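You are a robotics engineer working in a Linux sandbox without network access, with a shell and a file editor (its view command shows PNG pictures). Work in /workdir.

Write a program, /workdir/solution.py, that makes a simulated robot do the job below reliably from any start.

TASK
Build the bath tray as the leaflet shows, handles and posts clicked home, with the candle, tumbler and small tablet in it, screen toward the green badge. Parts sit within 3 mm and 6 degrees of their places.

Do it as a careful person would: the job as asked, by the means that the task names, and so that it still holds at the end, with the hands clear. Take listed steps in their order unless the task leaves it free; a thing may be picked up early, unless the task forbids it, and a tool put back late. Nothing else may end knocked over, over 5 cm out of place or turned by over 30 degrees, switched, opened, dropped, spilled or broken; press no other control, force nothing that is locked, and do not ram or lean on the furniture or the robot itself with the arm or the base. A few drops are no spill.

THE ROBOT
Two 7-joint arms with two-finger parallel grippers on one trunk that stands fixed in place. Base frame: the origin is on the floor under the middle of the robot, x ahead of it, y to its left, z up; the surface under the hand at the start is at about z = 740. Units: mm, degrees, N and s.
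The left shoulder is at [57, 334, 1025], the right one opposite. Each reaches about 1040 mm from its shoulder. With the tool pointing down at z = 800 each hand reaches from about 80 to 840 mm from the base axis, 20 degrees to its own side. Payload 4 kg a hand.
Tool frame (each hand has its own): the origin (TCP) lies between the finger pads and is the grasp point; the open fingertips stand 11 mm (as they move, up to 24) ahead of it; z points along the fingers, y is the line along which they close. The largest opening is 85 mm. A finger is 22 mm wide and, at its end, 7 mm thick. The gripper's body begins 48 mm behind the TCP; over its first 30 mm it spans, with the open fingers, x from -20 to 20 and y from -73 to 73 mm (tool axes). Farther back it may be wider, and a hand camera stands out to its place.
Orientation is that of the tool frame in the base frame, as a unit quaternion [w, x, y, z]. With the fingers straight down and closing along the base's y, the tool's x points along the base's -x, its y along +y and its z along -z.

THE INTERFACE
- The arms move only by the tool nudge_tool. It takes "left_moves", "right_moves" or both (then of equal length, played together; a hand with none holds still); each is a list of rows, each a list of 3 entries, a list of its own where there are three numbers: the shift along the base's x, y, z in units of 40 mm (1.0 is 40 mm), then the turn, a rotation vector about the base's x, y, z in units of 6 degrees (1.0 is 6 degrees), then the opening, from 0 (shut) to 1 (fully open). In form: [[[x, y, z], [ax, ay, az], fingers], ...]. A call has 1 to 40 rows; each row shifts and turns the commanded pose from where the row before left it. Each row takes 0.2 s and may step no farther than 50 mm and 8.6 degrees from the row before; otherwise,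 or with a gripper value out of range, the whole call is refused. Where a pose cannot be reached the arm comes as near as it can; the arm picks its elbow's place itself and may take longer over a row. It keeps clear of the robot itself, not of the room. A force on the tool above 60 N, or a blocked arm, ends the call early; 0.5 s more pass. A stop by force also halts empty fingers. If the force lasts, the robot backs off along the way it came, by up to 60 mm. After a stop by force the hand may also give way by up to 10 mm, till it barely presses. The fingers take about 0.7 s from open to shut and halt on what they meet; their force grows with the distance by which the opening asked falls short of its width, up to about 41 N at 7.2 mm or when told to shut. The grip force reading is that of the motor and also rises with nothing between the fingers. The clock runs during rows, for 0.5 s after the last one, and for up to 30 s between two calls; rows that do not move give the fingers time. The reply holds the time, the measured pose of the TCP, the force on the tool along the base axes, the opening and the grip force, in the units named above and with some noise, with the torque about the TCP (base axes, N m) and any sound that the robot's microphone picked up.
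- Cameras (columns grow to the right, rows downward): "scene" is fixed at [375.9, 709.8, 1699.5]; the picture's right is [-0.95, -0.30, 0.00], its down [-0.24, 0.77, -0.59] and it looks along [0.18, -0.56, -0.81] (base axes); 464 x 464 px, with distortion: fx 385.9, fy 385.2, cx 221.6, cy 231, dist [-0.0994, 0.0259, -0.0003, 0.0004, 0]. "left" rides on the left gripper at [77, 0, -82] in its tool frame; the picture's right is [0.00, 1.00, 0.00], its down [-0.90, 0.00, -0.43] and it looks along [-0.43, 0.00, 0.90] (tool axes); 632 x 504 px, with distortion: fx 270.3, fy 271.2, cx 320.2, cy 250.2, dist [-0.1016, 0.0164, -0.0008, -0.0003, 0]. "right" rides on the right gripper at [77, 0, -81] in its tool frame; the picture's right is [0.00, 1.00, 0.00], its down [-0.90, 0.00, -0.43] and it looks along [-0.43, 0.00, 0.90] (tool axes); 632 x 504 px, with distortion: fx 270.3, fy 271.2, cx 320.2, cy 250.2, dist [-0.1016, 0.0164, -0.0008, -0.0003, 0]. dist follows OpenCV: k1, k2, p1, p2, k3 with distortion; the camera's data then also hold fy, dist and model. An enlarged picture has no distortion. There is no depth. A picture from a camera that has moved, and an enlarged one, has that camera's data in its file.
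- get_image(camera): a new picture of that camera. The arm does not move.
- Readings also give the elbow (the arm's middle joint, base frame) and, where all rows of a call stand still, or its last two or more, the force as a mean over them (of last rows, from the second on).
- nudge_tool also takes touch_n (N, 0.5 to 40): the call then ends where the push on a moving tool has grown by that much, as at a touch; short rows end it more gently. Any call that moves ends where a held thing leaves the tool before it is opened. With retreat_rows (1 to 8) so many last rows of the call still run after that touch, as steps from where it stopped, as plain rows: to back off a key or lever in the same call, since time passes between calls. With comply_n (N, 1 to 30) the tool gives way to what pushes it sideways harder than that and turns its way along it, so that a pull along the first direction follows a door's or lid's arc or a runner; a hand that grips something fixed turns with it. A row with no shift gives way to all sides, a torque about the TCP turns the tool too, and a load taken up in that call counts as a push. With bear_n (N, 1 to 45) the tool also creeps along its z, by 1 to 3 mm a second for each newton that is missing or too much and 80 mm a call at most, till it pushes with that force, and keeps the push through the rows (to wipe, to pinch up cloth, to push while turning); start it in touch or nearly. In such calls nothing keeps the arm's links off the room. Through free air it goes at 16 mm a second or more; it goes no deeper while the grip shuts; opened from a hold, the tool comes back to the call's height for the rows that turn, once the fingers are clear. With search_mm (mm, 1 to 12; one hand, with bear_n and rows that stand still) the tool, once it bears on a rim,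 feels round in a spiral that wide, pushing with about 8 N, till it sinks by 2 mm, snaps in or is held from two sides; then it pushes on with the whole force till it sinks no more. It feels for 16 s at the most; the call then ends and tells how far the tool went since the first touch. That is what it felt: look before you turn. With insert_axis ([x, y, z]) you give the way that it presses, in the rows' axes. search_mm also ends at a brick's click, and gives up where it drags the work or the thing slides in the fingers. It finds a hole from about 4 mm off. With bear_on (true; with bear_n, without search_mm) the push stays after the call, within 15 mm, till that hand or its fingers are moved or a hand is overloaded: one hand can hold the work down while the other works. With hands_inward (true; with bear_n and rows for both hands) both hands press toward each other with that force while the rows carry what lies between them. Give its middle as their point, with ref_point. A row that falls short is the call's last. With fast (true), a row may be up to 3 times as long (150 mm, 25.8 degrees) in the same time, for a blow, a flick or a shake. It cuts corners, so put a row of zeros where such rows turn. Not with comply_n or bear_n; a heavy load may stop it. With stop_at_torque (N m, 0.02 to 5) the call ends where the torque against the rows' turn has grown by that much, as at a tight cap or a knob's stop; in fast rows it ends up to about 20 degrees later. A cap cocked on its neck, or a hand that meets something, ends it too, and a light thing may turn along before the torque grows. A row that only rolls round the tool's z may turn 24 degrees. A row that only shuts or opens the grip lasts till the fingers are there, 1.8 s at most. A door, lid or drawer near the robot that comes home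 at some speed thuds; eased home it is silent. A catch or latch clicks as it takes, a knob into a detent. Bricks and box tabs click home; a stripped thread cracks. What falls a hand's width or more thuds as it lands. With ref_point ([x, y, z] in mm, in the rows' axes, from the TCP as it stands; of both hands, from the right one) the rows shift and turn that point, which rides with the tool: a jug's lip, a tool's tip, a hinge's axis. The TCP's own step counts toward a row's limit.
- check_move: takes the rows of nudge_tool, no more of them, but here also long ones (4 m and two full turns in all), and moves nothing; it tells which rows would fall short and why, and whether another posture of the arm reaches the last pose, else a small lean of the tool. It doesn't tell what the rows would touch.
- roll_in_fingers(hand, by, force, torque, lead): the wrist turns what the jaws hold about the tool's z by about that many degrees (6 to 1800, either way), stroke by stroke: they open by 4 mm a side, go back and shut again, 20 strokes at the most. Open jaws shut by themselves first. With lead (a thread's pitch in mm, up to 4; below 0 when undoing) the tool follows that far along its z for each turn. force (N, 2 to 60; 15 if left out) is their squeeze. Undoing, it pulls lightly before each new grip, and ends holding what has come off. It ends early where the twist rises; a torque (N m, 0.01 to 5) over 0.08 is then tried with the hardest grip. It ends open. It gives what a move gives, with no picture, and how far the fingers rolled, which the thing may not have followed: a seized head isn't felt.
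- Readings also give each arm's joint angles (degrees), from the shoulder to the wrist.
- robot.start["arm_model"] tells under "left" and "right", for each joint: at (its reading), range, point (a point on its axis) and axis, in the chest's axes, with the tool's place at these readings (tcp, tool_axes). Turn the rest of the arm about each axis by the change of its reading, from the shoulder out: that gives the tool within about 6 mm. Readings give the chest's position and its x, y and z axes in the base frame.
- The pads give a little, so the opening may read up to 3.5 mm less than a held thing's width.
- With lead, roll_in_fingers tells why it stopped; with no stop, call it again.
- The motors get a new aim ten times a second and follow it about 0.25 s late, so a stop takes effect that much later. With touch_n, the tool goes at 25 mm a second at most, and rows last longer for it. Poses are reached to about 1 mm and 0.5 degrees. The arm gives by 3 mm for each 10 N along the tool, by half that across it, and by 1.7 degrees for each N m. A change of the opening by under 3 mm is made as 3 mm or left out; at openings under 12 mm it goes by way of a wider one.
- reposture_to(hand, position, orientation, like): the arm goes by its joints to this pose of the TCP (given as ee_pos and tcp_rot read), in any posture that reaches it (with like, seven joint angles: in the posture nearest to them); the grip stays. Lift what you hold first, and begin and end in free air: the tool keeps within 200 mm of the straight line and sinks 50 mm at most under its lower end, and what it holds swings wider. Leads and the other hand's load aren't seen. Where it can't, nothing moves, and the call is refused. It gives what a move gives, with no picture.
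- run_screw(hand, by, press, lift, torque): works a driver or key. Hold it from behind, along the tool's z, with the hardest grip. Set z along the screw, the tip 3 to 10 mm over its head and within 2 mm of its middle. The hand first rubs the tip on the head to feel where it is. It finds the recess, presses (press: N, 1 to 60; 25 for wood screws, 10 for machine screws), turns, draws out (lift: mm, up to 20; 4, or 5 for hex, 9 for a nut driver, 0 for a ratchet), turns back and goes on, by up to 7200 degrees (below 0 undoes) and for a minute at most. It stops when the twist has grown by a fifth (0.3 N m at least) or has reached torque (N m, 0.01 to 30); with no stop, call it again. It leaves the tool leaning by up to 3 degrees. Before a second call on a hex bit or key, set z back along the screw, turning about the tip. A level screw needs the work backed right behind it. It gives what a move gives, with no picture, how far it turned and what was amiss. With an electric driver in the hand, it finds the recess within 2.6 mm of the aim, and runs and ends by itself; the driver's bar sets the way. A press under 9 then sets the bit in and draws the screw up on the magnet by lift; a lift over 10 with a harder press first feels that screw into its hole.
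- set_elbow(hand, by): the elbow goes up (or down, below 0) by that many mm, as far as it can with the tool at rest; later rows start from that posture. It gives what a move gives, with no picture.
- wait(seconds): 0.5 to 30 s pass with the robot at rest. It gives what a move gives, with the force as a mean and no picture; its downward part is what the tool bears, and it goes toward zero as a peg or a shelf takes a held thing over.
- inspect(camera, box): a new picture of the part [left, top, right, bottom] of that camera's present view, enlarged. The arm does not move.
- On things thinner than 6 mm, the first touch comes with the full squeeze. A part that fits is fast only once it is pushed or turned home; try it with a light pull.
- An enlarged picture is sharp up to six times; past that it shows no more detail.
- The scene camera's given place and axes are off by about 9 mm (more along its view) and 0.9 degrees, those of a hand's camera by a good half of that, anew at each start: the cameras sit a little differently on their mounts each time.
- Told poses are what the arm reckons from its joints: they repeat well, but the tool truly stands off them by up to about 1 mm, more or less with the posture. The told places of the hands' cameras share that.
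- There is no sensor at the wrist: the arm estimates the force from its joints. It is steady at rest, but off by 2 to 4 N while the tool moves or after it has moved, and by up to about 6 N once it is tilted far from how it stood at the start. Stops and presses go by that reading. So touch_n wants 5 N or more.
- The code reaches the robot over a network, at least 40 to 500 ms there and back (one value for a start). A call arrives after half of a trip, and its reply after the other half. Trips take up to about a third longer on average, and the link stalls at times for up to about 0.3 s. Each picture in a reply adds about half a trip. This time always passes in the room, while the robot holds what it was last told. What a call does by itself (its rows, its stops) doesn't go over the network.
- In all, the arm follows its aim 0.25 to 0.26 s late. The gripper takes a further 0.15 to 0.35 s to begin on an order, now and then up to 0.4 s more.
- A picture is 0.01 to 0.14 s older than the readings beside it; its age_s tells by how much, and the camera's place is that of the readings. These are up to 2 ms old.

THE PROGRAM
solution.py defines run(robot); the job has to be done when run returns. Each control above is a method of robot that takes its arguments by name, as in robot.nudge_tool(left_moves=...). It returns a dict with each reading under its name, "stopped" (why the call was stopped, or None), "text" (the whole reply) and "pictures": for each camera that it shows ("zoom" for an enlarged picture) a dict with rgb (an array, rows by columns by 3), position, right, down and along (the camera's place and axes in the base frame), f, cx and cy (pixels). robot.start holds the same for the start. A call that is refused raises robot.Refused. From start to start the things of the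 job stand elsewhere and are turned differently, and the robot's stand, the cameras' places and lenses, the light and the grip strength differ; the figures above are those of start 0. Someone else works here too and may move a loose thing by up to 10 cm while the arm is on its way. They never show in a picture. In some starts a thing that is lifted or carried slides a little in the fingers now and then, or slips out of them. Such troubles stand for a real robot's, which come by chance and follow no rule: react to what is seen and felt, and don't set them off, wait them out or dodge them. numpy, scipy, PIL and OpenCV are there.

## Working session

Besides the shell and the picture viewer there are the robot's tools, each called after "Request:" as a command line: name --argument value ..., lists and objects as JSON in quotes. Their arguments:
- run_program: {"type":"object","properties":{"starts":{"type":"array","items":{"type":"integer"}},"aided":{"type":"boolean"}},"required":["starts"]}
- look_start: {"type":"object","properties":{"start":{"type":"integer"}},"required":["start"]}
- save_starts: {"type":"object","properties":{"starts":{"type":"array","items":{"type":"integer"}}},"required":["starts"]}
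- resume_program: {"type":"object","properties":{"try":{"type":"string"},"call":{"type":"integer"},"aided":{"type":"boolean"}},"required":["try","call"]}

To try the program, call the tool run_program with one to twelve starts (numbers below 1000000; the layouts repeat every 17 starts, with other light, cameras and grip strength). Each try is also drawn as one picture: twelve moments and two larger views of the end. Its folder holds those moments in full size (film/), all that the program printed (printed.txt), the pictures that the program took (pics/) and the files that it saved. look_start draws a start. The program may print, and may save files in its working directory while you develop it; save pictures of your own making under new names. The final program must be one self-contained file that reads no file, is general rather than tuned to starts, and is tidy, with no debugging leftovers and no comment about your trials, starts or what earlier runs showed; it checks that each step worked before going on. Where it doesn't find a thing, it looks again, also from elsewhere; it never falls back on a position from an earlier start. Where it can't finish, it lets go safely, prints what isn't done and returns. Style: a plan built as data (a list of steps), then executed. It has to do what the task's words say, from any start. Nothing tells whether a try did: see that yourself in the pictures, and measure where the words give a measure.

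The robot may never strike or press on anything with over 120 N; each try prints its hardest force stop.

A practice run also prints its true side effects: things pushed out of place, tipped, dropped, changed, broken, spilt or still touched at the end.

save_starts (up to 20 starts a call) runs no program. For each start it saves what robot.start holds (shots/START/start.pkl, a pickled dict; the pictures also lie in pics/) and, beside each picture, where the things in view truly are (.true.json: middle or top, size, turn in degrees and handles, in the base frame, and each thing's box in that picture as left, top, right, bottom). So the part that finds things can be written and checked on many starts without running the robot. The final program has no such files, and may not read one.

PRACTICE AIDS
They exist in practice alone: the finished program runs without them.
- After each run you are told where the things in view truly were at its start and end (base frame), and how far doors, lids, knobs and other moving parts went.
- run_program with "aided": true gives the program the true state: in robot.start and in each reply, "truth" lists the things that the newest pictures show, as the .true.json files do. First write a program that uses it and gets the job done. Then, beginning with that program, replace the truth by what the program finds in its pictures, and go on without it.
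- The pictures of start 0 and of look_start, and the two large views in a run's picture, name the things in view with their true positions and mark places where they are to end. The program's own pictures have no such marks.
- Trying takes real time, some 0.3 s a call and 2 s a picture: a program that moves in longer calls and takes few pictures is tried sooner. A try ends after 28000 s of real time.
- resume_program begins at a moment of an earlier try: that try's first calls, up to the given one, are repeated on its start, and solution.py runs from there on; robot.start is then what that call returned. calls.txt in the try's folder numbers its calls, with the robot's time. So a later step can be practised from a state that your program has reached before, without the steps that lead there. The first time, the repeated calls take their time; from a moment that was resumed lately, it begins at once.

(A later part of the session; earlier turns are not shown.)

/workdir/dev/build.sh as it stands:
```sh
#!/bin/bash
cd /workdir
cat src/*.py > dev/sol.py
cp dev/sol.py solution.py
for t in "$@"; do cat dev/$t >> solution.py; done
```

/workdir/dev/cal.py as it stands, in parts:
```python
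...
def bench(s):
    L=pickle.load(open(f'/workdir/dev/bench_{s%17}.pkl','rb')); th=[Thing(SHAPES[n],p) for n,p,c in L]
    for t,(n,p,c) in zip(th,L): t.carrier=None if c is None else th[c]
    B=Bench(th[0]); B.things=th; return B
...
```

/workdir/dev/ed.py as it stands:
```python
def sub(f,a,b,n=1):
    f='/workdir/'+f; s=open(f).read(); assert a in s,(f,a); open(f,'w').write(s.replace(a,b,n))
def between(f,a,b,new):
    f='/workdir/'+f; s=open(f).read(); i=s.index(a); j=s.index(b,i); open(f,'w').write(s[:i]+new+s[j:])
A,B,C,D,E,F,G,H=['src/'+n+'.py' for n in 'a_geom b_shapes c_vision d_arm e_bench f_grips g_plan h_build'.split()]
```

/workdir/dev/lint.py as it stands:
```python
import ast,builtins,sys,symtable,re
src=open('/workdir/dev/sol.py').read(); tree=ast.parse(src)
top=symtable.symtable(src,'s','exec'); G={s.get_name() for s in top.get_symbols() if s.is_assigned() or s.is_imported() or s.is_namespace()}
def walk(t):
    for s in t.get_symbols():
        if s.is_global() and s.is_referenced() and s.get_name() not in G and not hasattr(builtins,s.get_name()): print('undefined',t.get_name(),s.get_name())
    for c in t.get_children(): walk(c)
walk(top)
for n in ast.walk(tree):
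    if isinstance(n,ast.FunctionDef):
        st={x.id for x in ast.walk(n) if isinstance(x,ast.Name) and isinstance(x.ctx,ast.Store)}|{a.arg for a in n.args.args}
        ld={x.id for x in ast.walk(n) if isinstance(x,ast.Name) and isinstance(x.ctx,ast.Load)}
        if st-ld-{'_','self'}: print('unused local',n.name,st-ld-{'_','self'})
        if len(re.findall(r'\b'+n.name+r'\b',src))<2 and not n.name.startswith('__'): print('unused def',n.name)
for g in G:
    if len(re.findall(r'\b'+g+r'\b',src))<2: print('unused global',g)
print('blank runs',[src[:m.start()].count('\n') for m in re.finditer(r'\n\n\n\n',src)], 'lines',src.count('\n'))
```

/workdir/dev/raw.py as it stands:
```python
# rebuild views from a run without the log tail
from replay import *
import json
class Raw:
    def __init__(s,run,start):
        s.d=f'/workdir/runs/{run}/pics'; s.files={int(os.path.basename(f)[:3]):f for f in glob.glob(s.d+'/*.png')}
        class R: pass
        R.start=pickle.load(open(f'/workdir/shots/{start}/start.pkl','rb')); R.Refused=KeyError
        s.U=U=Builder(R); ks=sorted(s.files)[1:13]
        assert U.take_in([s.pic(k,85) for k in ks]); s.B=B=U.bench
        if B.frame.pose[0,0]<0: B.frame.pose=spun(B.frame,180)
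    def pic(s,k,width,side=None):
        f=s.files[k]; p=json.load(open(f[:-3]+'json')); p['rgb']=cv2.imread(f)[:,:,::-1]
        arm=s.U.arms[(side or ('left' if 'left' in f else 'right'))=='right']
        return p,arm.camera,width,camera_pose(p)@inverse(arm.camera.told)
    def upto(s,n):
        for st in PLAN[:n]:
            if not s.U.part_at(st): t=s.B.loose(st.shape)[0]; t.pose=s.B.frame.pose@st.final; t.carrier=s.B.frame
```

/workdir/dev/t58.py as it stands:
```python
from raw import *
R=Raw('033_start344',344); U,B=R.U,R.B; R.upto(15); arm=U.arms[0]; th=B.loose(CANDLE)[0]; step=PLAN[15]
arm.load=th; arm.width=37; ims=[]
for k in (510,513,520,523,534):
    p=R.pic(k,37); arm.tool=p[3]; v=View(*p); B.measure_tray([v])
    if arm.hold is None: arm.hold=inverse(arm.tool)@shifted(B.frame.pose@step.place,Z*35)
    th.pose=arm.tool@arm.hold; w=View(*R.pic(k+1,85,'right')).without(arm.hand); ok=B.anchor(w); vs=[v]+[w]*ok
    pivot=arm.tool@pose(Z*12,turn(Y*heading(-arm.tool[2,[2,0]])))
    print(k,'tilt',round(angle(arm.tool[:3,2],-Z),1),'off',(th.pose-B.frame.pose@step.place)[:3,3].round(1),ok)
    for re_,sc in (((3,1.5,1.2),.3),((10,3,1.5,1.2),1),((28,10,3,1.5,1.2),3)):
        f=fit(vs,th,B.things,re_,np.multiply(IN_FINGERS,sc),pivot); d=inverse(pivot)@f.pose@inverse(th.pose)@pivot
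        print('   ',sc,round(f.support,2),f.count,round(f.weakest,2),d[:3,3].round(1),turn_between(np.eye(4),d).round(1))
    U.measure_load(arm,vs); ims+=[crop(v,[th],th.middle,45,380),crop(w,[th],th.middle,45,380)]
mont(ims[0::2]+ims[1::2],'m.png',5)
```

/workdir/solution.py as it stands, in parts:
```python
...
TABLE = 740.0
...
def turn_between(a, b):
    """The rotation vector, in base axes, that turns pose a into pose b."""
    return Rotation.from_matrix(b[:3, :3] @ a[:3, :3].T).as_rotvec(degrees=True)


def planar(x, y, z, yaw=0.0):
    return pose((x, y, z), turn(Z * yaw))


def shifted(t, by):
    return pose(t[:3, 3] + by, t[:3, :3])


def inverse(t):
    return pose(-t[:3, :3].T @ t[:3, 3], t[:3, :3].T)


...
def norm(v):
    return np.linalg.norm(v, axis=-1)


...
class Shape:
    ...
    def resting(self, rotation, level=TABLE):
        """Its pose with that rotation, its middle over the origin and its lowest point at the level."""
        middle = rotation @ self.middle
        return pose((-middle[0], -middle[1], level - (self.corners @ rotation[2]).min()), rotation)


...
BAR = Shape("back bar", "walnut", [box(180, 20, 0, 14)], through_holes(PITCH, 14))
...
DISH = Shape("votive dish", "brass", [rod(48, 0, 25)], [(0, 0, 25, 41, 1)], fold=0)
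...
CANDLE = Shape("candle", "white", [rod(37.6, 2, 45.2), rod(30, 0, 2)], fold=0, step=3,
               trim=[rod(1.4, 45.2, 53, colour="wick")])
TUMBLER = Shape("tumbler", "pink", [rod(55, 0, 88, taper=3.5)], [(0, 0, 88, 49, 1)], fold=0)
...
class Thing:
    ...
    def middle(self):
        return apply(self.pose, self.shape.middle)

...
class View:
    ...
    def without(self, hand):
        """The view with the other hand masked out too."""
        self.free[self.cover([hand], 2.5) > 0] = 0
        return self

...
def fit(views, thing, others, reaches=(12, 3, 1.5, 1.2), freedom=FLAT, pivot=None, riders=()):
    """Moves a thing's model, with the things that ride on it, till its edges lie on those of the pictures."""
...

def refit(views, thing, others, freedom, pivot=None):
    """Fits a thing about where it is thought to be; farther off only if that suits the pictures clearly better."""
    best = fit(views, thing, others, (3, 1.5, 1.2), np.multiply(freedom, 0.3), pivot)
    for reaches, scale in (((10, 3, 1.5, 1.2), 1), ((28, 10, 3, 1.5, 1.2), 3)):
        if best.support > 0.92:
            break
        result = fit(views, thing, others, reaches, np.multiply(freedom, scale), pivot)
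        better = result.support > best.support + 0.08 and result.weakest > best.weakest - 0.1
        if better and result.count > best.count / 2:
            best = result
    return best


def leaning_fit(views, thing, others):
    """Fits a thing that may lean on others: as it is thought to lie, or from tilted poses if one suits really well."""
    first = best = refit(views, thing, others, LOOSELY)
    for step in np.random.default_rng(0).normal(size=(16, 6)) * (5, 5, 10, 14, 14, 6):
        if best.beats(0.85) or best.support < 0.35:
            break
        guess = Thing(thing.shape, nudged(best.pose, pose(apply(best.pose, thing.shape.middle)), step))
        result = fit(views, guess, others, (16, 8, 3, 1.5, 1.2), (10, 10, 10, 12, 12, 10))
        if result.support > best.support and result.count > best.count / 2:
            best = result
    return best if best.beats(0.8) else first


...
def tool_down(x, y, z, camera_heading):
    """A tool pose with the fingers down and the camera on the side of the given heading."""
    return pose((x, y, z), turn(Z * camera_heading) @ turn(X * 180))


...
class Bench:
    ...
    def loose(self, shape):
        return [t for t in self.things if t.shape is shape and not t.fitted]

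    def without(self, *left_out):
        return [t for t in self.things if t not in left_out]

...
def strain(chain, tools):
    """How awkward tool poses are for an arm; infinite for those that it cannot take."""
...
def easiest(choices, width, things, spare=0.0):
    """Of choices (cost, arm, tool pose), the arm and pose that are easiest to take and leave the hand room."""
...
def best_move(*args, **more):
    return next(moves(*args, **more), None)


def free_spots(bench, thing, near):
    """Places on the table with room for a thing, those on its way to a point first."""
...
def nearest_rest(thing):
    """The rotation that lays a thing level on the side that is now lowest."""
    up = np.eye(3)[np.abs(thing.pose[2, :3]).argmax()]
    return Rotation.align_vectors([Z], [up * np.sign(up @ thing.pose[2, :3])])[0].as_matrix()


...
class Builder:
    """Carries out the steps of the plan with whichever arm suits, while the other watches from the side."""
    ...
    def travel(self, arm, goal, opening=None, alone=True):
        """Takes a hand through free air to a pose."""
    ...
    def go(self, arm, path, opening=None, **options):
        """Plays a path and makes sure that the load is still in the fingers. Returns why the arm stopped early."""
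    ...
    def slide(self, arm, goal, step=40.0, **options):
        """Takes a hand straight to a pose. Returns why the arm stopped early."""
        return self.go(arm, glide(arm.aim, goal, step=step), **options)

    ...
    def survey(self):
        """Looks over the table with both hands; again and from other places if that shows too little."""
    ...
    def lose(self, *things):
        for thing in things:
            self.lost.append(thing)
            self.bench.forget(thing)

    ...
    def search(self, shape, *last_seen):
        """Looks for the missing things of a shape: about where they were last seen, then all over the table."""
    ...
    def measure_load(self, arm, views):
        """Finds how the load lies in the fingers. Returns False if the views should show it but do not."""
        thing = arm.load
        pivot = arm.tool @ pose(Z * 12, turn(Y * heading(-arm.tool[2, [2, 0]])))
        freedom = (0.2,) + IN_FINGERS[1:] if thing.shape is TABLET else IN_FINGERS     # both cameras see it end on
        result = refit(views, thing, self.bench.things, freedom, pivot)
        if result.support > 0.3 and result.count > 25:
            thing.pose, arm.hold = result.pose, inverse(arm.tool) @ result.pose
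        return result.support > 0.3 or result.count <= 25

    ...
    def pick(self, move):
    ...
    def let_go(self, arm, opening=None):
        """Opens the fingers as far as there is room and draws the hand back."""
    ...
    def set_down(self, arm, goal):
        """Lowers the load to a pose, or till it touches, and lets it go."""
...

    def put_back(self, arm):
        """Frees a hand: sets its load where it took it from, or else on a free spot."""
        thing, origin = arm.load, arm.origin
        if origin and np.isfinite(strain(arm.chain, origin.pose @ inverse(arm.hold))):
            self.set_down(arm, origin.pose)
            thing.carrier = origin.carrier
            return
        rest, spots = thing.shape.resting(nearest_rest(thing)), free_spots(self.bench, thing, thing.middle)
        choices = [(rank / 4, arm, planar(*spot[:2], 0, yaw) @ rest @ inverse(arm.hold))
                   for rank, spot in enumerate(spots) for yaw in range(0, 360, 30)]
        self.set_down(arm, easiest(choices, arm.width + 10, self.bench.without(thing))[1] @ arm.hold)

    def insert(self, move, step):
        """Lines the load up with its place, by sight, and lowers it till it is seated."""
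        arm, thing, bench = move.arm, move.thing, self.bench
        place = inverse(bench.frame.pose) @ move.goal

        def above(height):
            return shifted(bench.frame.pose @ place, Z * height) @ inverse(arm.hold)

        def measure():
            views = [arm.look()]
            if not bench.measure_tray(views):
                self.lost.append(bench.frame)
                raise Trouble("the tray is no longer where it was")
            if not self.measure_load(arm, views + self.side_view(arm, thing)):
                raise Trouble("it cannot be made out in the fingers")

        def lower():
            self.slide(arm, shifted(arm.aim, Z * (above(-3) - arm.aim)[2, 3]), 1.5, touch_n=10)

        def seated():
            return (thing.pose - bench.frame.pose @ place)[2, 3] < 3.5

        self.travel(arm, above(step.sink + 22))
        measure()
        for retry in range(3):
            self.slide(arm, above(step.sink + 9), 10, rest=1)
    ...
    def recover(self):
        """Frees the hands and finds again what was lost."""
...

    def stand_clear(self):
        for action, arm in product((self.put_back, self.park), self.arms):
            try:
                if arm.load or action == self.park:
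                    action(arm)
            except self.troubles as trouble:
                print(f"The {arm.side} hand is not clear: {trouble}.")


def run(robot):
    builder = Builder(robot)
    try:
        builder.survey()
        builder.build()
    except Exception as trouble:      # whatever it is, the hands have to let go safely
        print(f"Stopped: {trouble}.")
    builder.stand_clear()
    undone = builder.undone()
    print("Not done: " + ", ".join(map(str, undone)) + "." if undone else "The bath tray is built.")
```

```bash
cd /workdir && sed -n 192,208p src/f_grips.py && sed -n 256,345p src/f_grips.py && sed -n 60,201p src/d_arm.py
```

```text
def best_move(*args, **more):
    return next(moves(*args, **more), None)


def free_spots(bench, thing, near):
    """Places on the table with room for a thing, those on its way to a point first."""
    spots = np.array([(x, y, TABLE + 10) for x, y in product(*(np.arange(*span, 30.0) for span in bench.area))
                      if cv2.pointPolygonTest(bench.outline, (x, y), True) > 0.7 * thing.shape.radius])
    room = bodies_of(bench.without(thing)).distance(spots, 150) - np.ptp(thing.shape.corners[:, 0]) / 2
    cost = norm(spots - near) + 0.5 * norm(spots - thing.middle) - 2 * room.clip(0, 60)
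    chosen = []
    for spot in spots[room > 15][np.argsort(cost[room > 15])]:
        if all(norm(spot - other) > 70 for other in chosen):
            chosen.append(spot)
    return chosen


    return min(found, key=lambda entry: entry[0])[1] if found else None


def nearest_rest(thing):
    """The rotation that lays a thing level on the side that is now lowest."""
    up = np.eye(3)[np.abs(thing.pose[2, :3]).argmax()]
    return Rotation.align_vectors([Z], [up * np.sign(up @ thing.pose[2, :3])])[0].as_matrix()


def best_relay(arms, bench, thing, goal, shunned=()):
    """A move that sets a thing on the table: upright where a new grip takes it to the goal, or else as it lies,
    where the other hand gets at it, or else just into the open."""
    others, spots = bench.without(thing), free_spots(bench, thing, MEETING)[:12]
    ways_on = ((UPRIGHT, lambda arm, placed: best_move(arms, placed, goal, others)),
               (nearest_rest(thing), lambda arm, placed: best_move(set(arms) - {arm}, placed, placed.pose, others)),
               (nearest_rest(thing), lambda arm, placed: best_move([arm], placed, placed.pose, others)))
    for rest, way_on in ways_on:
        found = []
        for rank, spot in enumerate(spot for spot in spots if rest is UPRIGHT or norm(spot - thing.middle) > 50):
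            for yaw in range(0, 360, 45) if rest is not UPRIGHT or thing.shape.fold else [0]:
                halt = planar(*spot[:2], 0, yaw) @ thing.shape.resting(rest)
                first = best_move(arms, thing, halt, others, fall=LONGEST_FALL, shunned=shunned)
                second = first and way_on(first.arm, Thing(thing.shape, halt))
                if second:
                    found.append((first.cost + second.cost + rank / 4, [first]))
            if len(found) > 6 or (rank > 3 and not found):
                break
        if found:
            return min(found, key=lambda entry: entry[0])[1]
    return None


def best_push(arms, bench, thing):
    """An arm and two tool poses between which its shut fingers slide a thing nearer, or into the open."""
    everything, others, points = bodies_of(bench.things), bodies_of(bench.without(thing)), thing.points
    ways = [side * unit(axis * (1, 1, 0)) for axis in thing.pose[:3, :3].T if abs(axis[2]) < 0.5 for side in (-1, 1)]
    choices = []
    for way, length in product(ways, (30, 50, 75)):
        room = [others.distance(points + way * length * share + Z * 2, 25).min() for share in (0.25, 0.5, 0.75, 1)]
        margin = [cv2.pointPolygonTest(bench.outline, (thing.middle + way * by)[:2], True) for by in (0, length)]
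        if min(room) < 0 or margin[1] < min(margin[0], 0):
            continue
        behind = np.r_[(thing.middle + way * ((points - thing.middle) @ way).min())[:2], points[:, 2].min()]
        for arm, camera, tilt, off in product(arms, range(0, 360, 90), (0, 15, 25, 35, 45), (12, 18, 26, 34)):
            lean = turn(np.cross(unit((behind - arm.chain.shoulder) * (1, 1, 0)), Z) * tilt)
            tips = pose(behind - way * off + Z * (4 + tilt / 7), lean)
            start = tips @ tool_down(0, 0, fingertip(0), heading(way) + camera)
            end = shifted(start, way * (length + 8))
            cost = (strain(arm.chain, start) + strain(arm.chain, end) + norm(thing.middle + way * length - MEETING) / 15
                    - room[-1] / 3 - min(off - tilt / 2.5, 18) / 6)
            choices.append((cost, arm, start, end))
    for cost, arm, start, end in sorted(choices, key=lambda choice: choice[0]):
        if np.isfinite(cost) and hand_fits(start, 0, everything) and hand_fits(end, 0, others):
            return arm, start, end
    raise Trouble("no grip suits it as it lies")


def way_to(arm, goal, things):
    """Tool poses that lead up, across and down to the goal, as low as is safe; None if the joints do not allow it.

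    A long way keeps above all places to which someone may have moved a tall thing.
    """
    placed = [(t.pose, t.shape.solids) for t in things]
    obstacles = Bodies(placed)
    points = hand_points(round(max(arm.opening, arm.width)))[0][::2]
    if arm.load:
        points = np.vstack([points, apply(arm.hold, arm.load.shape.points)])

    def room(tool, bodies=obstacles):
        at = apply(tool, points)
        return min(bodies.distance(at, 30).min(), at[:, 2].min() - TABLE)

    start, chain = arm.aim, arm.chain
    least = min(room(start) - 1, room(goal) - 1, 10)
    if norm((goal - start)[:3, 3]) < 50 and norm(turn_between(start, goal)) < 25:
        path = glide(start, goal, step=20)
        if all(room(t) > least for t in path) and chain.follow(arm.joints, path) is not None:
            return path
    feared = Bodies(placed + [(pose(t.middle * (1, 1, 0)), [rod(240, TABLE, t.points[:, 2].max() - 14)])
                              for t in things if t.shape in (TUMBLER, POST, CANDLE) and not t.fitted])
    for righted, laps, level in product((False, True), (0, -1, 1), np.arange(min(start[2, 3], goal[2, 3]), 1130, 20)):
        up, over = (chain.aloft(t, level, righted) for t in (start, goal))
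        rise, sink = glide(start, up), glide(over, goal)
        across = [chain.within_reach(t) for t in glide(up, over, laps, step=34)]
        if all(room(t, feared) > 24 for t in [up] + across) and not (righted and min(map(room, rise + sink)) < least):
            if chain.follow(arm.joints, rise + across + sink) is not None:
                return rise + across + sink
    return None


        return self.forward(joints)[1][3]

    def follow(self, joints, path):
        """The joint angles at the end of a path of tool poses; None if a limit is met on the way."""
        for goal in path:
            joints = self.solve(joints, goal)
            if not self.allows(joints):
                return None
        return joints

    def within_reach(self, tool, spare=0.0):
        """The pose itself, or shifted level toward or away from the shoulder till the arm can take it."""
        wrist = tool[:3, 3] - WRIST_BACK * tool[:3, 2] - self.shoulder
        level = np.sqrt(max(np.clip(norm(wrist), 262 + spare, 725 - spare) ** 2 - wrist[2] ** 2, 0))
        return shifted(tool, unit(wrist * (1, 1, 0)) * (level - norm(wrist[:2])))

    def aloft(self, tool, level, righted=False):
        """The pose raised to a level and kept within reach; if righted, with the fingers straight down."""
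        fingers = tool[:3, 2]
        rotation = turn(unit(np.cross(Z, fingers)) * angle(fingers, -Z) * righted) @ tool[:3, :3]
        return self.within_reach(pose(np.r_[tool[:2, 3], max(tool[2, 3], level)], rotation))

    def posture(self, goal):
        """Joint angles for a tool pose with the elbow high; None if the pose is out of reach."""
        wrist = goal[:3, 3] - WRIST_BACK * goal[:3, 2] - self.shoulder
        if not 255 < norm(wrist) < 730:
            return None
        joints = np.array([-self.sign * heading(wrist), 35, 0, 85, 0, 60, 0.0])
        tool = self.forward(joints)[0]
        roll = heading(goal[:3, 1]) - heading(tool[:3, 1])
        joints[6] = (180 - self.sign * roll) % 360 - 180
        for between in glide(self.forward(joints)[0], goal, step=80, turn_step=20):
            joints = self.solve(joints, between, 10)
            if joints is None:
                return None
        joints = (joints + 180) % 360 - 180
        return joints if self.allows(joints) else None


class Trouble(Exception):
    """A step did not go as planned, but may be tried again."""


class DeadEnd(Exception):
    """The job cannot be finished."""


class Arm:
    """One arm with its gripper and hand camera."""

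    def __init__(self, robot, side):
        self.robot, self.side = robot, side
        self.chain = Chain(robot.start, side)
        self.sign = self.chain.sign
        self.opening = 85.0
        self.snaps = 0                    # how often something was heard to click home
        self.note(robot.start)
        self.aim = self.tool
        self.camera = Camera(robot.start["pictures"][side], self.tool)
        self.load = self.hold = None      # the thing in the fingers, and its pose in the tool frame
        self.origin = None                # that thing as it was when this hand picked it up

    def note(self, reply):
        w, x, y, z = reply[self.side + "_tcp_rot"]
        self.tool = pose(reply[self.side + "_ee_pos"], Rotation.from_quat([x, y, z, w]).as_matrix())
        self.joints = np.array(reply[self.side + "_joint angles"])
        self.force = np.array(reply[self.side + "_force"])
        self.width = reply[self.side + "_width"]
        self.listen(reply)

    @property
    def hand(self):
        return self.tool, hand_solids(self.width) + WRIST

    def listen(self, reply):
        sounds = [line for line in reply["text"].splitlines() if "heard" in line]
        self.snaps += any("snap" in sound or "click" in sound for sound in sounds)

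    def play(self, path, opening=None, rest=0, **options):
        """Runs through tool poses, a row each. Returns why the robot stopped early, or None."""
        if opening is not None:
            self.opening = float(np.clip(opening, 0, 85))
        path = list(path) or [self.aim]
        path += path[-1:] * rest
        for first in range(0, len(path), 40):
            rows, stations = [], [self.aim] + path[first:first + 40]
            for goal in stations[1:]:
                rows.append([((goal - self.aim)[:3, 3] / 40).tolist(), (turn_between(self.aim, goal) / 6).tolist(),
                             self.opening / 85])
                self.aim = goal
            reply = self.robot.nudge_tool(**{self.side + "_moves": rows}, **options)
            self.note(reply)
            stop = reply["stopped"] or ("out of reach" if "out of reach" in reply["text"] else None)
            if stop:      # the commanded pose is then the measured one, or the nearest on the path
                line = np.array([t for a, b in zip(stations, stations[1:])
                                 for t in [a] + glide(a, b, step=0.5, turn_step=0.25)])
                nearest = line[(np.square(line - self.tool) * (1e4, 1e4, 1e4, 1)).sum((1, 2)).argmin()]
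                self.aim = self.tool if "the measured one" in reply["text"] else nearest
                return stop
        return None

    def look(self, points=None):
        """A new view; enlarged about the points, if some are given."""
        if points is not None:
            local = apply(inverse(self.tool @ self.camera.mount), points)
            local = local[local[:, 2] > 0.5 * norm(local)]
            if len(local):
                pixels = cv2.projectPoints(local, 0 * X, 0 * X, self.camera.matrix, self.camera.distortion)[0][:, 0]
                size = np.array(self.camera.size)
                half = size / 2 * np.clip(((np.ptp(pixels, axis=0) + 40) / size).max(), 0.2, 1)
                centre = np.clip((pixels.min(0) + pixels.max(0)) / 2, half, size - half)
                window = np.r_[centre - half, centre + half].round().astype(int).tolist()
                return View(*self.snapshot(window))
        return View(*self.snapshot())

    def snapshot(self, window=None):
        reply = self.robot.inspect(camera=self.side, box=window) if window else self.robot.get_image(camera=self.side)
        self.listen(reply)
        return reply["pictures"]["zoom" if window else self.side], self.camera, self.width, self.tool

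    def raise_elbow(self):
        """Makes up for the elbow's sinking over many moves."""
        joints = self.chain.posture(self.aim)
        sunk = 0 if joints is None else (self.chain.elbow(joints) - self.chain.elbow(self.joints))[2]
        if sunk > 35:
            self.note(self.robot.set_elbow(hand=self.side, by=round(sunk - 10)))

    def reposture(self, goal):
        joints = self.chain.posture(goal)
        if joints is None:
            raise Trouble("the arm has no posture for that pose")
        x, y, z, w = Rotation.from_matrix(goal[:3, :3]).as_quat()
        self.note(self.robot.reposture_to(hand=self.side, position=goal[:3, 3].tolist(), orientation=[w, x, y, z],
                                          like=joints.tolist()))
        self.aim = goal


def tool_down(x, y, z, camera_heading):
    """A tool pose with the fingers down and the camera on the side of the given heading."""
    return pose((x, y, z), turn(Z * camera_heading) @ turn(X * 180))
```

```bash
cd /workdir/dev && time python t58.py 2>&1 | tail -30; cat t62.py t63.py; ls *.pkl | tail -30
```

```text
510 tilt 0.8 off [ 0.  0. 35.] True
    0.3 0.72 85 0.68 [ 0.1 -0.   0.8] [-0.1  0.1  0. ]
    1 0.82 86 0.71 [0.4 0.9 0.5] [ 0.6  0.7 -0.1]
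    3 0.78 84 0.68 [-0.8  0.8  0.7] [ 1.2  4.6 -0.1]
513 tilt 4.5 off [ 2.9 -1.7 24.3] True
    0.3 0.87 76 0.83 [-0.  0.  0.] [ 0. -0.  0.]
    1 0.87 76 0.83 [-0.   0.1  0. ] [0.  0.1 0. ]
    3 0.51 95 0.34 [ 8.2  0.8 -6.1] [-1.5  5.  -0. ]
520 tilt 7.6 off [-3.4  2.6  6.7] True
    0.3 0.38 45 0.33 [-0.   0.  -0.2] [ 0.  -0.1  0. ]
    1 0.64 48 0.58 [-0.8  0.3  1. ] [ 0.2 -4.9  0. ]
    3 0.37 85 0.32 [-5.8  0.4 -7.3] [-0.2 35.1  0.1]
523 tilt 26.2 off [-15.7   5.5  10.7] True
    0.3 0.58 57 0.46 [-0.  0. -0.] [ 0.  -0.2  0. ]
    1 0.79 59 0.73 [ 2.1 -0.  -0.1] [ 0.3 -2.8  0.2]
    3 0.4 83 0.32 [-6.6  1.5 -2.6] [-1.1 17.5 -0.3]
534 tilt 27.4 off [-20.4   6.6  -0.5] True
    0.3 0.27 54 0.24 [ 0.  -0.  -0.1] [-0.  0. -0.]
    1 0.14 54 0.11 [0.2 0.  3.6] [ 0.  -0.4  0. ]
    3 0.31 92 0.25 [ -4.4  -3.  -14.1] [-2.5 15.5 -1.1]
from fits import *
out=[]
for d in sorted(glob.glob('/workdir/runs/02[0345]_*')+glob.glob('/workdir/runs/030_*')+glob.glob('/workdir/runs/02[127]_*'))[int(sys.argv[1])::2]:
    if not os.path.exists(d+'/fits.pkl'): continue
    for e in entries(os.path.basename(d)):
        if e['who']!='measure_load' or e['thing'][0] in ('plain slat','grooved ledge'): continue
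        try: me,th=getthings(e); vs=getviews(e)
        except Exception as x: break
        fr,pivot=e['args']; row=[]
        for re_,sc in (((3,1.5,1.2),.3),((10,3,1.5,1.2),1),((28,10,3,1.5,1.2),3)):
            f=fit(vs,me,th,re_,np.multiply(fr,sc),pivot); m=inverse(pivot)@f.pose@inverse(me.pose)@pivot
            row.append((f.support,f.weakest,f.count,*m[:3,3],*turn_between(np.eye(4),m)))
            if f.support>0.88: break
        out.append((d[-12:],e['n'],me.shape.name,row))
    pickle.dump(out,open(f's{sys.argv[1]}.pkl','wb'))
import pickle,numpy as np
D=pickle.load(open('s0.pkl','rb'))+pickle.load(open('s1.pkl','rb')); print(len(D),len({d[0] for d in D}))
for run,n,name,row in sorted(D,key=lambda d:d[2]):
    b=0
    for k in range(1,len(row)):
        if row[k][0]>row[b][0]+0.08 and row[k][1]>row[b][1]-0.1 and row[k][2]>row[b][2]/2: b=k
    if b:
        a,r=row[0],row[b]
        print(run[:3],run[-3:],n,name[:7],b,f'{a[0]:.2f}/{a[1]:.2f}/{a[2]} > {r[0]:.2f}/{r[1]:.2f}/{r[2]}',*(f'{x:.0f}' for x in r[3:6]),'|',*(f'{x:.0f}' for x in r[6:]))
c=np.array([d[3][0][:3] for d in D if d[2]=='candle']); print(np.quantile(c,(.05,.5),axis=0))
bench_12.pkl
bench_13.pkl
bench_14.pkl
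bench_2.pkl
bench_3.pkl
bench_4.pkl
bench_5.pkl
bench_6.pkl
bench_7.pkl
bench_8.pkl
bench_9.pkl
cal_3.pkl
cal_35.pkl
cal_51.pkl
cal_53.pkl
cal_55.pkl
cal_56.pkl
cal_57.pkl
cal_58.pkl
cal_60.pkl
cal_61.pkl
cal_62.pkl
cal_63.pkl
cal_64.pkl
cal_65.pkl
cal_8.pkl
res331.pkl
s0.pkl
s1.pkl
s2.pkl
real	0m38.224s
user	0m50.541s
sys	0m0.524s
```

```bash
cd /workdir/dev && python t63.py | cut -c1-110
```

```text
1945 42
022 281 943 back ba 1 0.86/0.25/123 > 0.96/0.88/125 -1 0 0 | 0 0 -0
022 281 965 back ba 1 0.46/0.37/159 > 0.92/0.89/128 1 0 -2 | -0 -8 0
020 234 411 back ba 2 0.83/0.71/195 > 0.91/0.79/191 0 1 1 | 5 -0 0
021 268 532 back ba 2 0.79/0.77/170 > 0.94/0.84/205 0 1 1 | 6 -0 -0
022 284 715 back ba 1 0.66/0.35/134 > 0.94/0.91/137 1 0 3 | -0 -5 -0
025 317 457 back ba 1 0.80/0.77/162 > 0.92/0.84/166 -0 1 -1 | -0 0 -1
020 235 508 candle 1 0.73/0.59/85 > 0.83/0.69/82 -1 1 0 | 0 -0 -0
020 235 516 candle 1 0.47/0.41/42 > 0.65/0.54/42 0 -0 -0 | 0 -3 0
020 237 465 candle 1 0.67/0.57/90 > 0.77/0.69/90 -1 1 0 | 0 0 -0
020 237 468 candle 1 0.48/0.42/84 > 0.89/0.87/85 -2 0 2 | 0 -3 0
022 281 1692 candle 1 0.52/0.42/107 > 0.69/0.65/107 -0 1 0 | 0 -1 0
025 314 479 candle 1 0.68/0.46/48 > 0.81/0.74/48 1 0 -1 | -0 0 -0
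020 248 488 candle 1 0.43/0.33/92 > 0.85/0.76/97 -2 0 2 | -0 -1 0
021 257 838 candle 1 0.35/0.28/115 > 0.86/0.77/118 -2 0 4 | -0 3 -0
021 257 841 candle 1 0.56/0.43/124 > 0.92/0.84/119 -1 -0 1 | -0 4 0
021 268 775 candle 1 0.49/0.38/94 > 0.65/0.56/96 -2 0 2 | 0 1 -0
021 268 778 candle 1 0.66/0.52/97 > 0.79/0.70/97 -0 -0 4 | -0 -0 0
022 284 874 candle 1 0.61/0.52/124 > 0.79/0.69/121 -1 0 2 | -1 2 0
022 284 885 candle 1 0.64/0.61/123 > 0.74/0.68/133 -0 0 -1 | -0 -3 -0
022 284 892 candle 1 0.36/0.28/59 > 0.52/0.38/117 -1 -0 -4 | 0 -3 0
022 284 895 candle 1 0.32/0.26/104 > 0.58/0.54/128 2 0 6 | -1 -11 -0
023 303 486 candle 1 0.63/0.51/86 > 0.77/0.61/84 1 -0 0 | 0 -0 -0
023 303 489 candle 1 0.69/0.61/81 > 0.83/0.75/79 1 -0 -1 | 0 -0 -0
025 313 453 candle 1 0.72/0.61/77 > 0.80/0.72/78 1 0 -1 | 0 -0 0
030 332 485 candle 1 0.83/0.74/94 > 0.92/0.86/96 0 1 1 | 0 -0 -0
020 235 267 handle 1 0.53/0.31/225 > 0.78/0.66/235 3 1 -1 | 0 0 -1
020 237 273 handle 1 0.73/0.47/223 > 0.81/0.69/225 -2 1 -2 | 0 1 0
021 256 432 handle 2 0.67/0.61/142 > 0.76/0.67/129 -0 1 -2 | -5 -0 -0
021 260 282 handle 1 0.53/0.52/120 > 0.63/0.48/110 -1 -0 -0 | 0 3 -0
022 276 312 handle 2 0.80/0.73/223 > 0.89/0.81/222 1 0 -1 | 7 0 -0
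022 281 349 handle 1 0.62/0.50/141 > 0.84/0.79/117 -0 1 -0 | 0 -0 0
023 300 259 handle 2 0.68/0.62/104 > 0.80/0.62/83 -0 -0 0 | 0 -5 0
023 300 264 handle 1 0.42/0.25/177 > 0.66/0.64/161 -0 0 -0 | 1 5 -1
023 302 229 handle 1 0.60/0.51/126 > 0.81/0.72/122 -0 -0 -0 | 0 4 -0
023 302 254 handle 2 0.75/0.62/231 > 0.84/0.83/220 -0 0 1 | -5 0 -0
023 302 276 handle 2 0.62/0.53/122 > 0.71/0.62/126 -3 0 3 | -0 -0 -0
023 302 293 handle 1 0.72/0.56/228 > 0.84/0.81/230 -2 0 4 | -0 0 -0
024 306 232 handle 2 0.64/0.42/216 > 0.74/0.58/214 -0 1 1 | 2 -0 -0
025 312 249 handle 2 0.62/0.48/129 > 0.73/0.63/131 -0 1 0 | 0 -0 0
025 314 251 handle 1 0.79/0.65/148 > 0.89/0.88/147 1 0 -0 | 1 0 1
025 314 263 handle 2 0.69/0.65/122 > 0.79/0.73/118 0 0 -2 | 5 -0 -0
025 316 210 handle 2 0.69/0.49/213 > 0.77/0.53/240 -2 0 2 | 1 -0 -0
025 316 220 handle 1 0.58/0.28/225 > 0.88/0.82/224 4 -0 -1 | 1 0 -0
025 316 251 handle 1 0.67/0.58/75 > 0.76/0.68/69 1 0 -0 | 1 -2 -0
025 316 256 handle 2 0.51/0.38/151 > 0.73/0.58/165 -3 -1 1 | -3 2 -2
025 316 267 handle 1 0.77/0.68/143 > 0.87/0.84/142 3 0 -1 | 1 0 0
030 331 257 handle 2 0.81/0.68/229 > 0.89/0.80/238 -2 -0 -0 | 6 0 -0
030 331 295 handle 1 0.68/0.57/102 > 0.84/0.79/100 1 0 -1 | 1 0 1
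030 331 321 handle 2 0.71/0.68/143 > 0.80/0.72/131 -0 0 -1 | 4 0 -0
030 333 221 handle 2 0.80/0.74/222 > 0.88/0.84/227 1 0 -0 | 2 -0 0
030 333 250 handle 2 0.62/0.55/106 > 0.87/0.59/93 0 -0 0 | -1 5 0
030 333 255 handle 1 0.52/0.24/196 > 0.67/0.65/187 -1 -0 1 | -0 -5 -0
030 333 266 handle 1 0.78/0.70/140 > 0.88/0.86/139 2 1 -1 | -0 -0 0
020 234 213 handle 1 0.64/0.55/207 > 0.74/0.62/208 -1 0 1 | 1 -0 -0
020 236 228 handle 2 0.81/0.74/231 > 0.90/0.83/224 0 -0 -1 | 7 0 -0
021 268 321 handle 2 0.68/0.62/146 > 0.90/0.79/120 -0 1 -0 | -0 -0 0
022 277 377 handle 1 0.58/0.34/183 > 0.72/0.66/191 3 -0 1 | -0 -2 -0
023 305 266 handle 1 0.68/0.61/146 > 0.84/0.80/117 -1 0 -0 | 0 0 1
024 307 255 handle 2 0.53/0.49/98 > 0.81/0.77/96 -0 -1 0 | -4 -6 -0
024 307 260 handle 2 0.42/0.27/161 > 0.72/0.60/198 -3 0 1 | 3 13 -0
024 309 295 handle 2 0.69/0.63/79 > 0.84/0.81/55 0 0 0 | -1 -2 -0
024 309 300 handle 1 0.44/0.22/153 > 0.73/0.60/173 -0 -0 0 | 0 4 1
024 309 312 handle 1 0.57/0.44/233 > 0.80/0.75/238 -2 0 4 | 0 -0 0
024 311 281 handle 2 0.79/0.74/150 > 0.92/0.82/117 1 0 -0 | 1 -5 0
025 317 262 handle 1 0.55/0.26/232 > 0.77/0.71/225 4 1 -1 | 0 -0 -0
025 317 298 handle 1 0.71/0.68/93 > 0.80/0.74/91 0 -0 -1 | -0 -1 -0
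025 317 313 handle 1 0.76/0.73/139 > 0.90/0.84/133 2 1 -2 | -1 -1 0
030 336 267 handle 1 0.53/0.52/119 > 0.77/0.70/109 1 1 -2 | 0 3 0
030 336 272 handle 1 0.62/0.49/205 > 0.72/0.48/212 -2 0 3 | 0 -0 0
021 260 195 peg sla 1 0.14/0.13/287 > 0.94/0.90/308 -1 0 11 | -0 -1 0
021 260 223 peg sla 2 0.72/0.68/207 > 0.83/0.81/205 -0 1 -1 | 0 0 2
021 256 599 post 1 0.71/0.56/64 > 0.92/0.84/66 0 0 2 | -0 -4 0
021 256 611 post 1 0.75/0.65/62 > 0.93/0.86/66 -0 0 2 | -0 -5 0
021 256 623 post 1 0.69/0.55/62 > 0.98/0.92/66 -0 0 2 | -0 -4 0
021 256 635 post 1 0.76/0.60/62 > 0.96/0.87/66 0 0 1 | -0 -4 0
021 256 647 post 1 0.72/0.58/63 > 0.96/0.84/66 0 0 1 | -0 -5 0
022 281 776 post 2 0.55/0.49/87 > 0.69/0.49/96 -11 3 2 | -1 6 0
020 248 367 post 1 0.81/0.63/42 > 0.91/0.76/44 0 -0 0 | 1 0 -0
021 257 405 post 1 0.83/0.54/71 > 0.95/0.86/69 -0 1 1 | -0 -0 0
021 257 459 post 1 0.64/0.48/38 > 0.74/0.64/43 0 -0 5 | 0 -0 1
023 301 336 post 1 0.75/0.59/44 > 0.88/0.78/48 -0 0 -3 | 0 -0 -0
025 315 308 post 1 0.82/0.64/71 > 0.96/0.92/71 -1 0 1 | -1 -1 -0
025 317 393 post 1 0.68/0.46/56 > 0.84/0.54/56 0 0 3 | 1 3 -0
027 303 309 post 1 0.60/0.17/24 > 0.77/0.37/26 -0 0 1 | -0 -2 0
027 303 321 post 1 0.85/0.58/87 > 0.97/0.92/89 3 0 -0 | -0 -1 -0
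030 336 365 post 1 0.76/0.47/51 > 0.85/0.78/47 -0 -0 0 | 0 0 -0
021 260 67 socket  1 0.47/0.36/390 > 0.84/0.78/386 -3 -1 1 | 0 2 5
025 312 63 socket  1 0.29/0.24/351 > 0.83/0.75/330 0 -1 -1 | 1 -1 7
020 236 510 tablet 1 0.83/0.71/237 > 0.93/0.70/242 -0 0 1 | 0 -1 0
022 277 1226 tablet 2 0.40/0.30/224 > 0.85/0.69/356 -0 0 23 | -3 -1 -0
022 277 1229 tablet 1 0.47/0.32/227 > 0.87/0.67/357 -0 0 12 | -3 -1 -0
022 277 1237 tablet 1 0.51/0.49/358 > 0.69/0.62/358 -0 -0 1 | -2 -1 1
024 307 553 tablet 1 0.84/0.75/230 > 0.96/0.72/230 -0 1 0 | 0 -0 0
020 237 500 tumbler 1 0.74/0.68/114 > 0.85/0.77/115 -0 1 0 | 1 -0 -0
021 256 1013 tumbler 1 0.75/0.69/77 > 0.85/0.77/76 -1 1 0 | 0 1 -1
021 256 1029 tumbler 1 0.73/0.43/187 > 0.94/0.88/187 -1 0 -0 | -1 -0 -0
021 260 901 tumbler 2 0.83/0.77/142 > 0.92/0.89/142 -0 -0 0 | 1 0 0
022 281 1735 tumbler 1 0.77/0.65/143 > 0.85/0.79/143 0 0 -1 | 1 0 -0
021 257 888 tumbler 1 0.70/0.56/147 > 0.80/0.76/157 1 1 1 | 1 -1 1
021 257 898 tumbler 1 0.78/0.44/178 > 0.89/0.82/178 -0 1 -1 | -1 -2 -0
021 268 860 tumbler 1 0.84/0.78/81 > 0.92/0.88/82 -1 0 3 | -0 0 -0
021 268 887 tumbler 1 0.67/0.33/155 > 0.92/0.77/154 -1 1 0 | -1 -0 -0
022 277 1181 tumbler 2 0.70/0.49/77 > 0.78/0.53/76 -2 -0 1 | 0 1 -1
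022 277 1196 tumbler 1 0.55/0.22/174 > 0.88/0.80/175 -1 -1 -1 | 2 -0 0
022 284 971 tumbler 1 0.61/0.51/157 > 0.85/0.78/159 -4 -0 1 | -1 1 -0
020 237 420 tumbler 1 0.82/0.70/95 > 0.93/0.91/96 0 1 -0 | -0 -0 0
021 268 718 votive  1 0.64/0.57/33 > 0.76/0.69/33 -1 0 -0 | -0 1 0
[[ 0.49646708  0.4165753  42.        ]
 [ 0.83253081  0.74688557 90.        ]]
```

```bash
cd /workdir/dev && cat > e19.py <<'EOF'
from ed import *
between(C,'def refit(','def leaning_fit(','''def refit(views, thing, others, freedom, pivot=None, wary=False):
    """Fits a thing about where it is thought to be; farther off only if that suits the pictures clearly better.

    If wary, it takes the more for that, the more the thing would have turned.
    """
    best = fit(views, thing, others, (3, 1.5, 1.2), np.multiply(freedom, 0.3), pivot)
    for reaches, scale in (((10, 3, 1.5, 1.2), 1), ((28, 10, 3, 1.5, 1.2), 3)):
        if best.support > 0.92:
            break
        result = fit(views, thing, others, reaches, np.multiply(freedom, scale), pivot)
        margin = np.clip(0.03 * wary * norm(turn_between(best.pose, result.pose)), 0.08, 0.2)
        better = result.support > max(best.support + margin, 0.5 * wary) and result.weakest > best.weakest - 0.1
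        if better and result.count > best.count / 2:
            best = result
    return best


''')
sub(H,"result = refit(views, thing, self.bench.things, freedom, pivot)","result = refit(views, thing, self.bench.things, freedom, pivot, wary=True)")
between(H,'    def put_back(','    def insert(','''    def put_back(self, arm):
        """Sets the load where it was taken from, if the arm can get it there."""
        thing, origin = arm.load, arm.origin
        if origin and np.isfinite(strain(arm.chain, origin.pose @ inverse(arm.hold))):
            self.set_down(arm, origin.pose)
            thing.carrier = origin.carrier

    def put_aside(self, arm):
        """Sets the load level on a free spot."""
        thing = arm.load
        rest, spots = thing.shape.resting(nearest_rest(thing)), free_spots(self.bench, thing, thing.middle)
        choices = [(rank / 4, arm, planar(*spot[:2], 0, yaw) @ rest @ inverse(arm.hold))
                   for rank, spot in enumerate(spots) for yaw in range(0, 360, 30)]
        self.set_down(arm, easiest(choices, arm.width + 10, self.bench.without(thing))[1] @ arm.hold)

    def lay_down(self, arm):
        """Lowers the load however it is held, over a free spot if there is one, till something touches, and lets go."""
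        thing = arm.load
        choices = [(rank / 4, arm, tool_down(*spot[:2], TABLE + 180, camera)) for camera in range(0, 360, 30)
                   for rank, spot in enumerate(free_spots(self.bench, thing, thing.middle))]
        with suppress(*self.troubles):
            self.travel(*easiest(choices, arm.width, self.bench.without(thing)))
        if arm.load:
            self.slide(arm, shifted(arm.aim, Z * (TABLE - arm.aim[2, 3])), 4, touch_n=8)
            self.let_go(arm)
            self.lose(thing)

    def unload(self, arm):
        """Frees a hand in the first way that works."""
        for way in (self.put_back, self.put_aside, self.lay_down):
            try:
                if arm.load:
                    way(arm)
            except self.troubles as trouble:
                print(f"Setback in freeing the {arm.side} hand: {trouble}.")

''')
sub(H,'''            if arm.load:
                self.put_back(arm)
        while self.lost:''','''            self.unload(arm)
        while self.lost:''')
between(H,'    def stand_clear(','def run(','''    def stand_clear(self):
        for action, arm in product((self.unload, self.park), self.arms):
            try:
                action(arm)
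            except self.troubles as trouble:
                print(f"The {arm.side} hand is not clear: {trouble}.")


''')
EOF
python e19.py && cat > t_lay.py <<'EOF'


def run(robot):
    b = Builder(robot); b.survey(); B = b.bench
    for shape, way in ((CANDLE, b.lay_down), (DISH, b.put_aside), (BAR, b.lay_down), (TUMBLER, b.lay_down)):
        if not B.loose(shape): b.search(shape)
        th = B.loose(shape)[0]
        mv = best_move(b.arms, th, th.pose, B.without(th))
        try:
            b.pick(mv); print(shape.name, 'picked', th.middle.round())
            way(mv.arm); print(' let go', th.middle.round(), mv.arm.load)
        except b.troubles as t:
            print('trouble', t)
        b.recover()
        print(' now', [t.middle.round(1) for t in B.loose(shape)])
    b.stand_clear()
EOF
./build.sh && python lint.py; awk 'length>120' ../solution.py; python t58.py 2>&1 | grep -c tilt; ./build.sh t_lay.py
```

```text
unused local glide {'y', 'x'}
unused def run
unused global run
blank runs [] lines 2165
5
```

Request:
run_program --starts '[344,331]'

```text
start 344: the program ran to its end; ended at 308 s after 118 calls; force stops 0; side effects: none; picture: runs/035_start344/film.png
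truly, at the start (base frame, mm): bath tray frame middle [500.0, 14.0, 759.0], turned -93.0 degrees; peg slat middle [424.0, 418.0, 751.0], turned 6.0 degrees; plain slat middle [411.0, -416.0, 747.0], turned -6.0 degrees; socket slat middle [531.0, 434.0, 755.0], turned 4.0 degrees; plain slat middle [342.0, 451.0, 747.0], turned -7.0 degrees; socket slat middle [511.0, -405.0, 755.0], turned -13.0 degrees; plain slat middle [645.0, 465.0, 747.0], turned 6.0 degrees; peg slat middle [325.0, -367.0, 751.0], turned 175.0 degrees; back bar middle [718.0, -495.0, 747.0], turned -70.0 degrees; grooved ledge middle [817.0, -318.0, 750.0], turned -83.0 degrees; votive dish middle [351.0, 83.0, 753.0], turned 123.0 degrees; tumbler holder middle [319.0, -55.0, 754.0], turned 155.0 degrees; votive candle middle [700.0, 329.0, 763.0], turned -153.0 degrees; tumbler middle [685.0, 194.0, 784.0], turned -131.0 degrees; small tablet middle [698.0, -181.0, 814.0], turned -95.0 degrees; tray handle middle [339.0, 193.0, 751.0], turned -4.0 degrees
truly, at the end (base frame, mm): bath tray frame middle [500.0, 14.0, 759.0], turned -93.0 degrees; peg slat middle [424.0, 418.0, 751.0], turned 6.0 degrees; plain slat middle [411.0, -416.0, 747.0], turned -6.0 degrees; socket slat middle [531.0, 434.0, 755.0], turned 4.0 degrees; plain slat middle [342.0, 451.0, 747.0], turned -7.0 degrees; socket slat middle [511.0, -405.0, 755.0], turned -13.0 degrees; plain slat middle [645.0, 465.0, 747.0], turned 6.0 degrees; peg slat middle [325.0, -367.0, 751.0], turned 175.0 degrees; back bar middle [691.0, -397.0, 747.0], turned -60.0 degrees; grooved ledge middle [817.0, -318.0, 750.0], turned -83.0 degrees; votive dish middle [360.0, 86.0, 753.0], turned 123.0 degrees; tumbler holder middle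 [319.0, -55.0, 754.0], turned 155.0 degrees; votive candle middle [660.0, 293.0, 763.0], turned -153.0 degrees; tumbler middle [690.0, 174.0, 784.0], turned -116.0 degrees; small tablet middle [698.0, -181.0, 814.0], turned -95.0 degrees; tray handle middle [339.0, 193.0, 751.0], turned -4.0 degrees
candle picked [700. 328. 787.]
 let go [660. 293. 762.] None
 now [array([660. , 292.6, 763. ])]
votive dish picked [350.  83. 777.]
 let go [360.  84. 752.] None
 now [array([359.7,  83.5, 752.5])]
back bar picked [ 717. -494.  771.]
 let go [ 690. -396.  747.] None
 now [array([ 690.4, -397.6,  748.5])]
tumbler picked [684. 193. 808.]
 let go [690. 174. 783.] None
 now [array([690.5, 173.5, 785.7])]

start 331: the program ran to its end; ended at 287 s after 113 calls; force stops 0; side effects: none; picture: runs/035_start331/film.png
truly, at the start (base frame, mm): bath tray frame middle [569.0, 36.0, 759.0], turned -89.0 degrees; peg slat middle [480.0, 436.0, 751.0], turned -2.0 degrees; plain slat middle [475.0, -347.0, 747.0], turned -1.0 degrees; socket slat middle [564.0, 436.0, 755.0], turned -1.0 degrees; plain slat middle [391.0, 532.0, 747.0], turned 7.0 degrees; socket slat middle [547.0, -375.0, 755.0], turned 2.0 degrees; plain slat middle [634.0, 481.0, 747.0], turned 177.0 degrees; peg slat middle [373.0, -376.0, 751.0], turned 7.0 degrees; back bar middle [809.0, -274.0, 747.0], turned 4.0 degrees; grooved ledge middle [650.0, -351.0, 750.0], turned -82.0 degrees; votive dish middle [416.0, 155.0, 753.0], turned 30.0 degrees; tumbler holder middle [413.0, 44.0, 754.0], turned -9.0 degrees; votive candle middle [777.0, 350.0, 763.0], turned -65.0 degrees; tumbler middle [733.0, 168.0, 784.0], turned 47.0 degrees; small tablet middle [753.0, -129.0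, 814.0], turned -100.0 degrees; tray handle middle [421.0, 271.0, 751.0], turned 8.0 degrees
truly, at the end (base frame, mm): bath tray frame middle [569.0, 36.0, 759.0], turned -89.0 degrees; peg slat middle [480.0, 436.0, 751.0], turned -2.0 degrees; plain slat middle [475.0, -347.0, 747.0], turned -1.0 degrees; socket slat middle [564.0, 436.0, 755.0], turned -1.0 degrees; plain slat middle [391.0, 532.0, 747.0], turned 7.0 degrees; socket slat middle [547.0, -375.0, 755.0], turned 2.0 degrees; plain slat middle [634.0, 481.0, 747.0], turned 177.0 degrees; peg slat middle [373.0, -376.0, 751.0], turned 7.0 degrees; back bar middle [809.0, -273.0, 747.0], turned 4.0 degrees; grooved ledge middle [650.0, -351.0, 750.0], turned -82.0 degrees; votive dish middle [429.0, 140.0, 753.0], turned 30.0 degrees; tumbler holder middle [413.0, 44.0, 754.0], turned -9.0 degrees; votive candle middle [687.0, 377.0, 763.0], turned -64.0 degrees; tumbler middle [562.0, 178.0, 784.0], turned 28.0 degrees; small tablet middle [753.0, -129.0, 814.0], turned -100.0 degrees; tray handle middle [421.0, 271.0, 751.0], turned 8.0 degrees
candle picked [777. 348. 786.]
 let go [695. 375. 766.] None
 now [array([687.2, 375.3, 763.4])]
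votive dish picked [414. 153. 777.]
 let go [427. 137. 752.] None
 now [array([427.3, 137. , 752.5])]
back bar picked [ 806. -272.  771.]
 let go [ 808. -272.  747.] None
 now [array([ 807.2, -272.8,  747.8])]
tumbler picked [732. 167. 808.]
 let go [572. 171. 788.] None
 now [array([561.8, 177.2, 785.1])]
```

```bash
cd /workdir/dev && ./build.sh && cp ../solution.py final2.py && cat t52.py | head -30 && (timeout 500 python t52.py 023_start300 023_start301 023_start302 023_start303 023_start304 023_start305 024_start306 024_start307 024_start308 > o1.txt 2>&1 & timeout 500 python t52.py 024_start309 024_start310 024_start311 025_start312 025_start313 025_start314 025_start315 025_start316 > o2.txt 2>&1; wait); cut -c1-200 o1.txt o2.txt
```

```text
import sys
from replay import *
from collections import Counter
for run in sys.argv[1:]:
    try:
        U=survey(run)
        print(run,[ (i.shape.name,U.bench.missing(i)) for i in KIT if U.bench.missing(i)], any(t.shape is LEAFLET for t in U.bench.things),flush=True)
    except Exception as e: print(run,'ERR',repr(e),flush=True)
023_start300 [] True
023_start301 [] True
023_start302 [] True
023_start303 [] True
023_start304 [] True
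023_start305 [] True
024_start306 [] True
024_start307 [] True
024_start308 [] True
024_start309 [] True
024_start310 [] True
024_start311 [] True
025_start312 [] False
025_start313 [] True
025_start314 [] True
025_start315 [] True
025_start316 [] True
```

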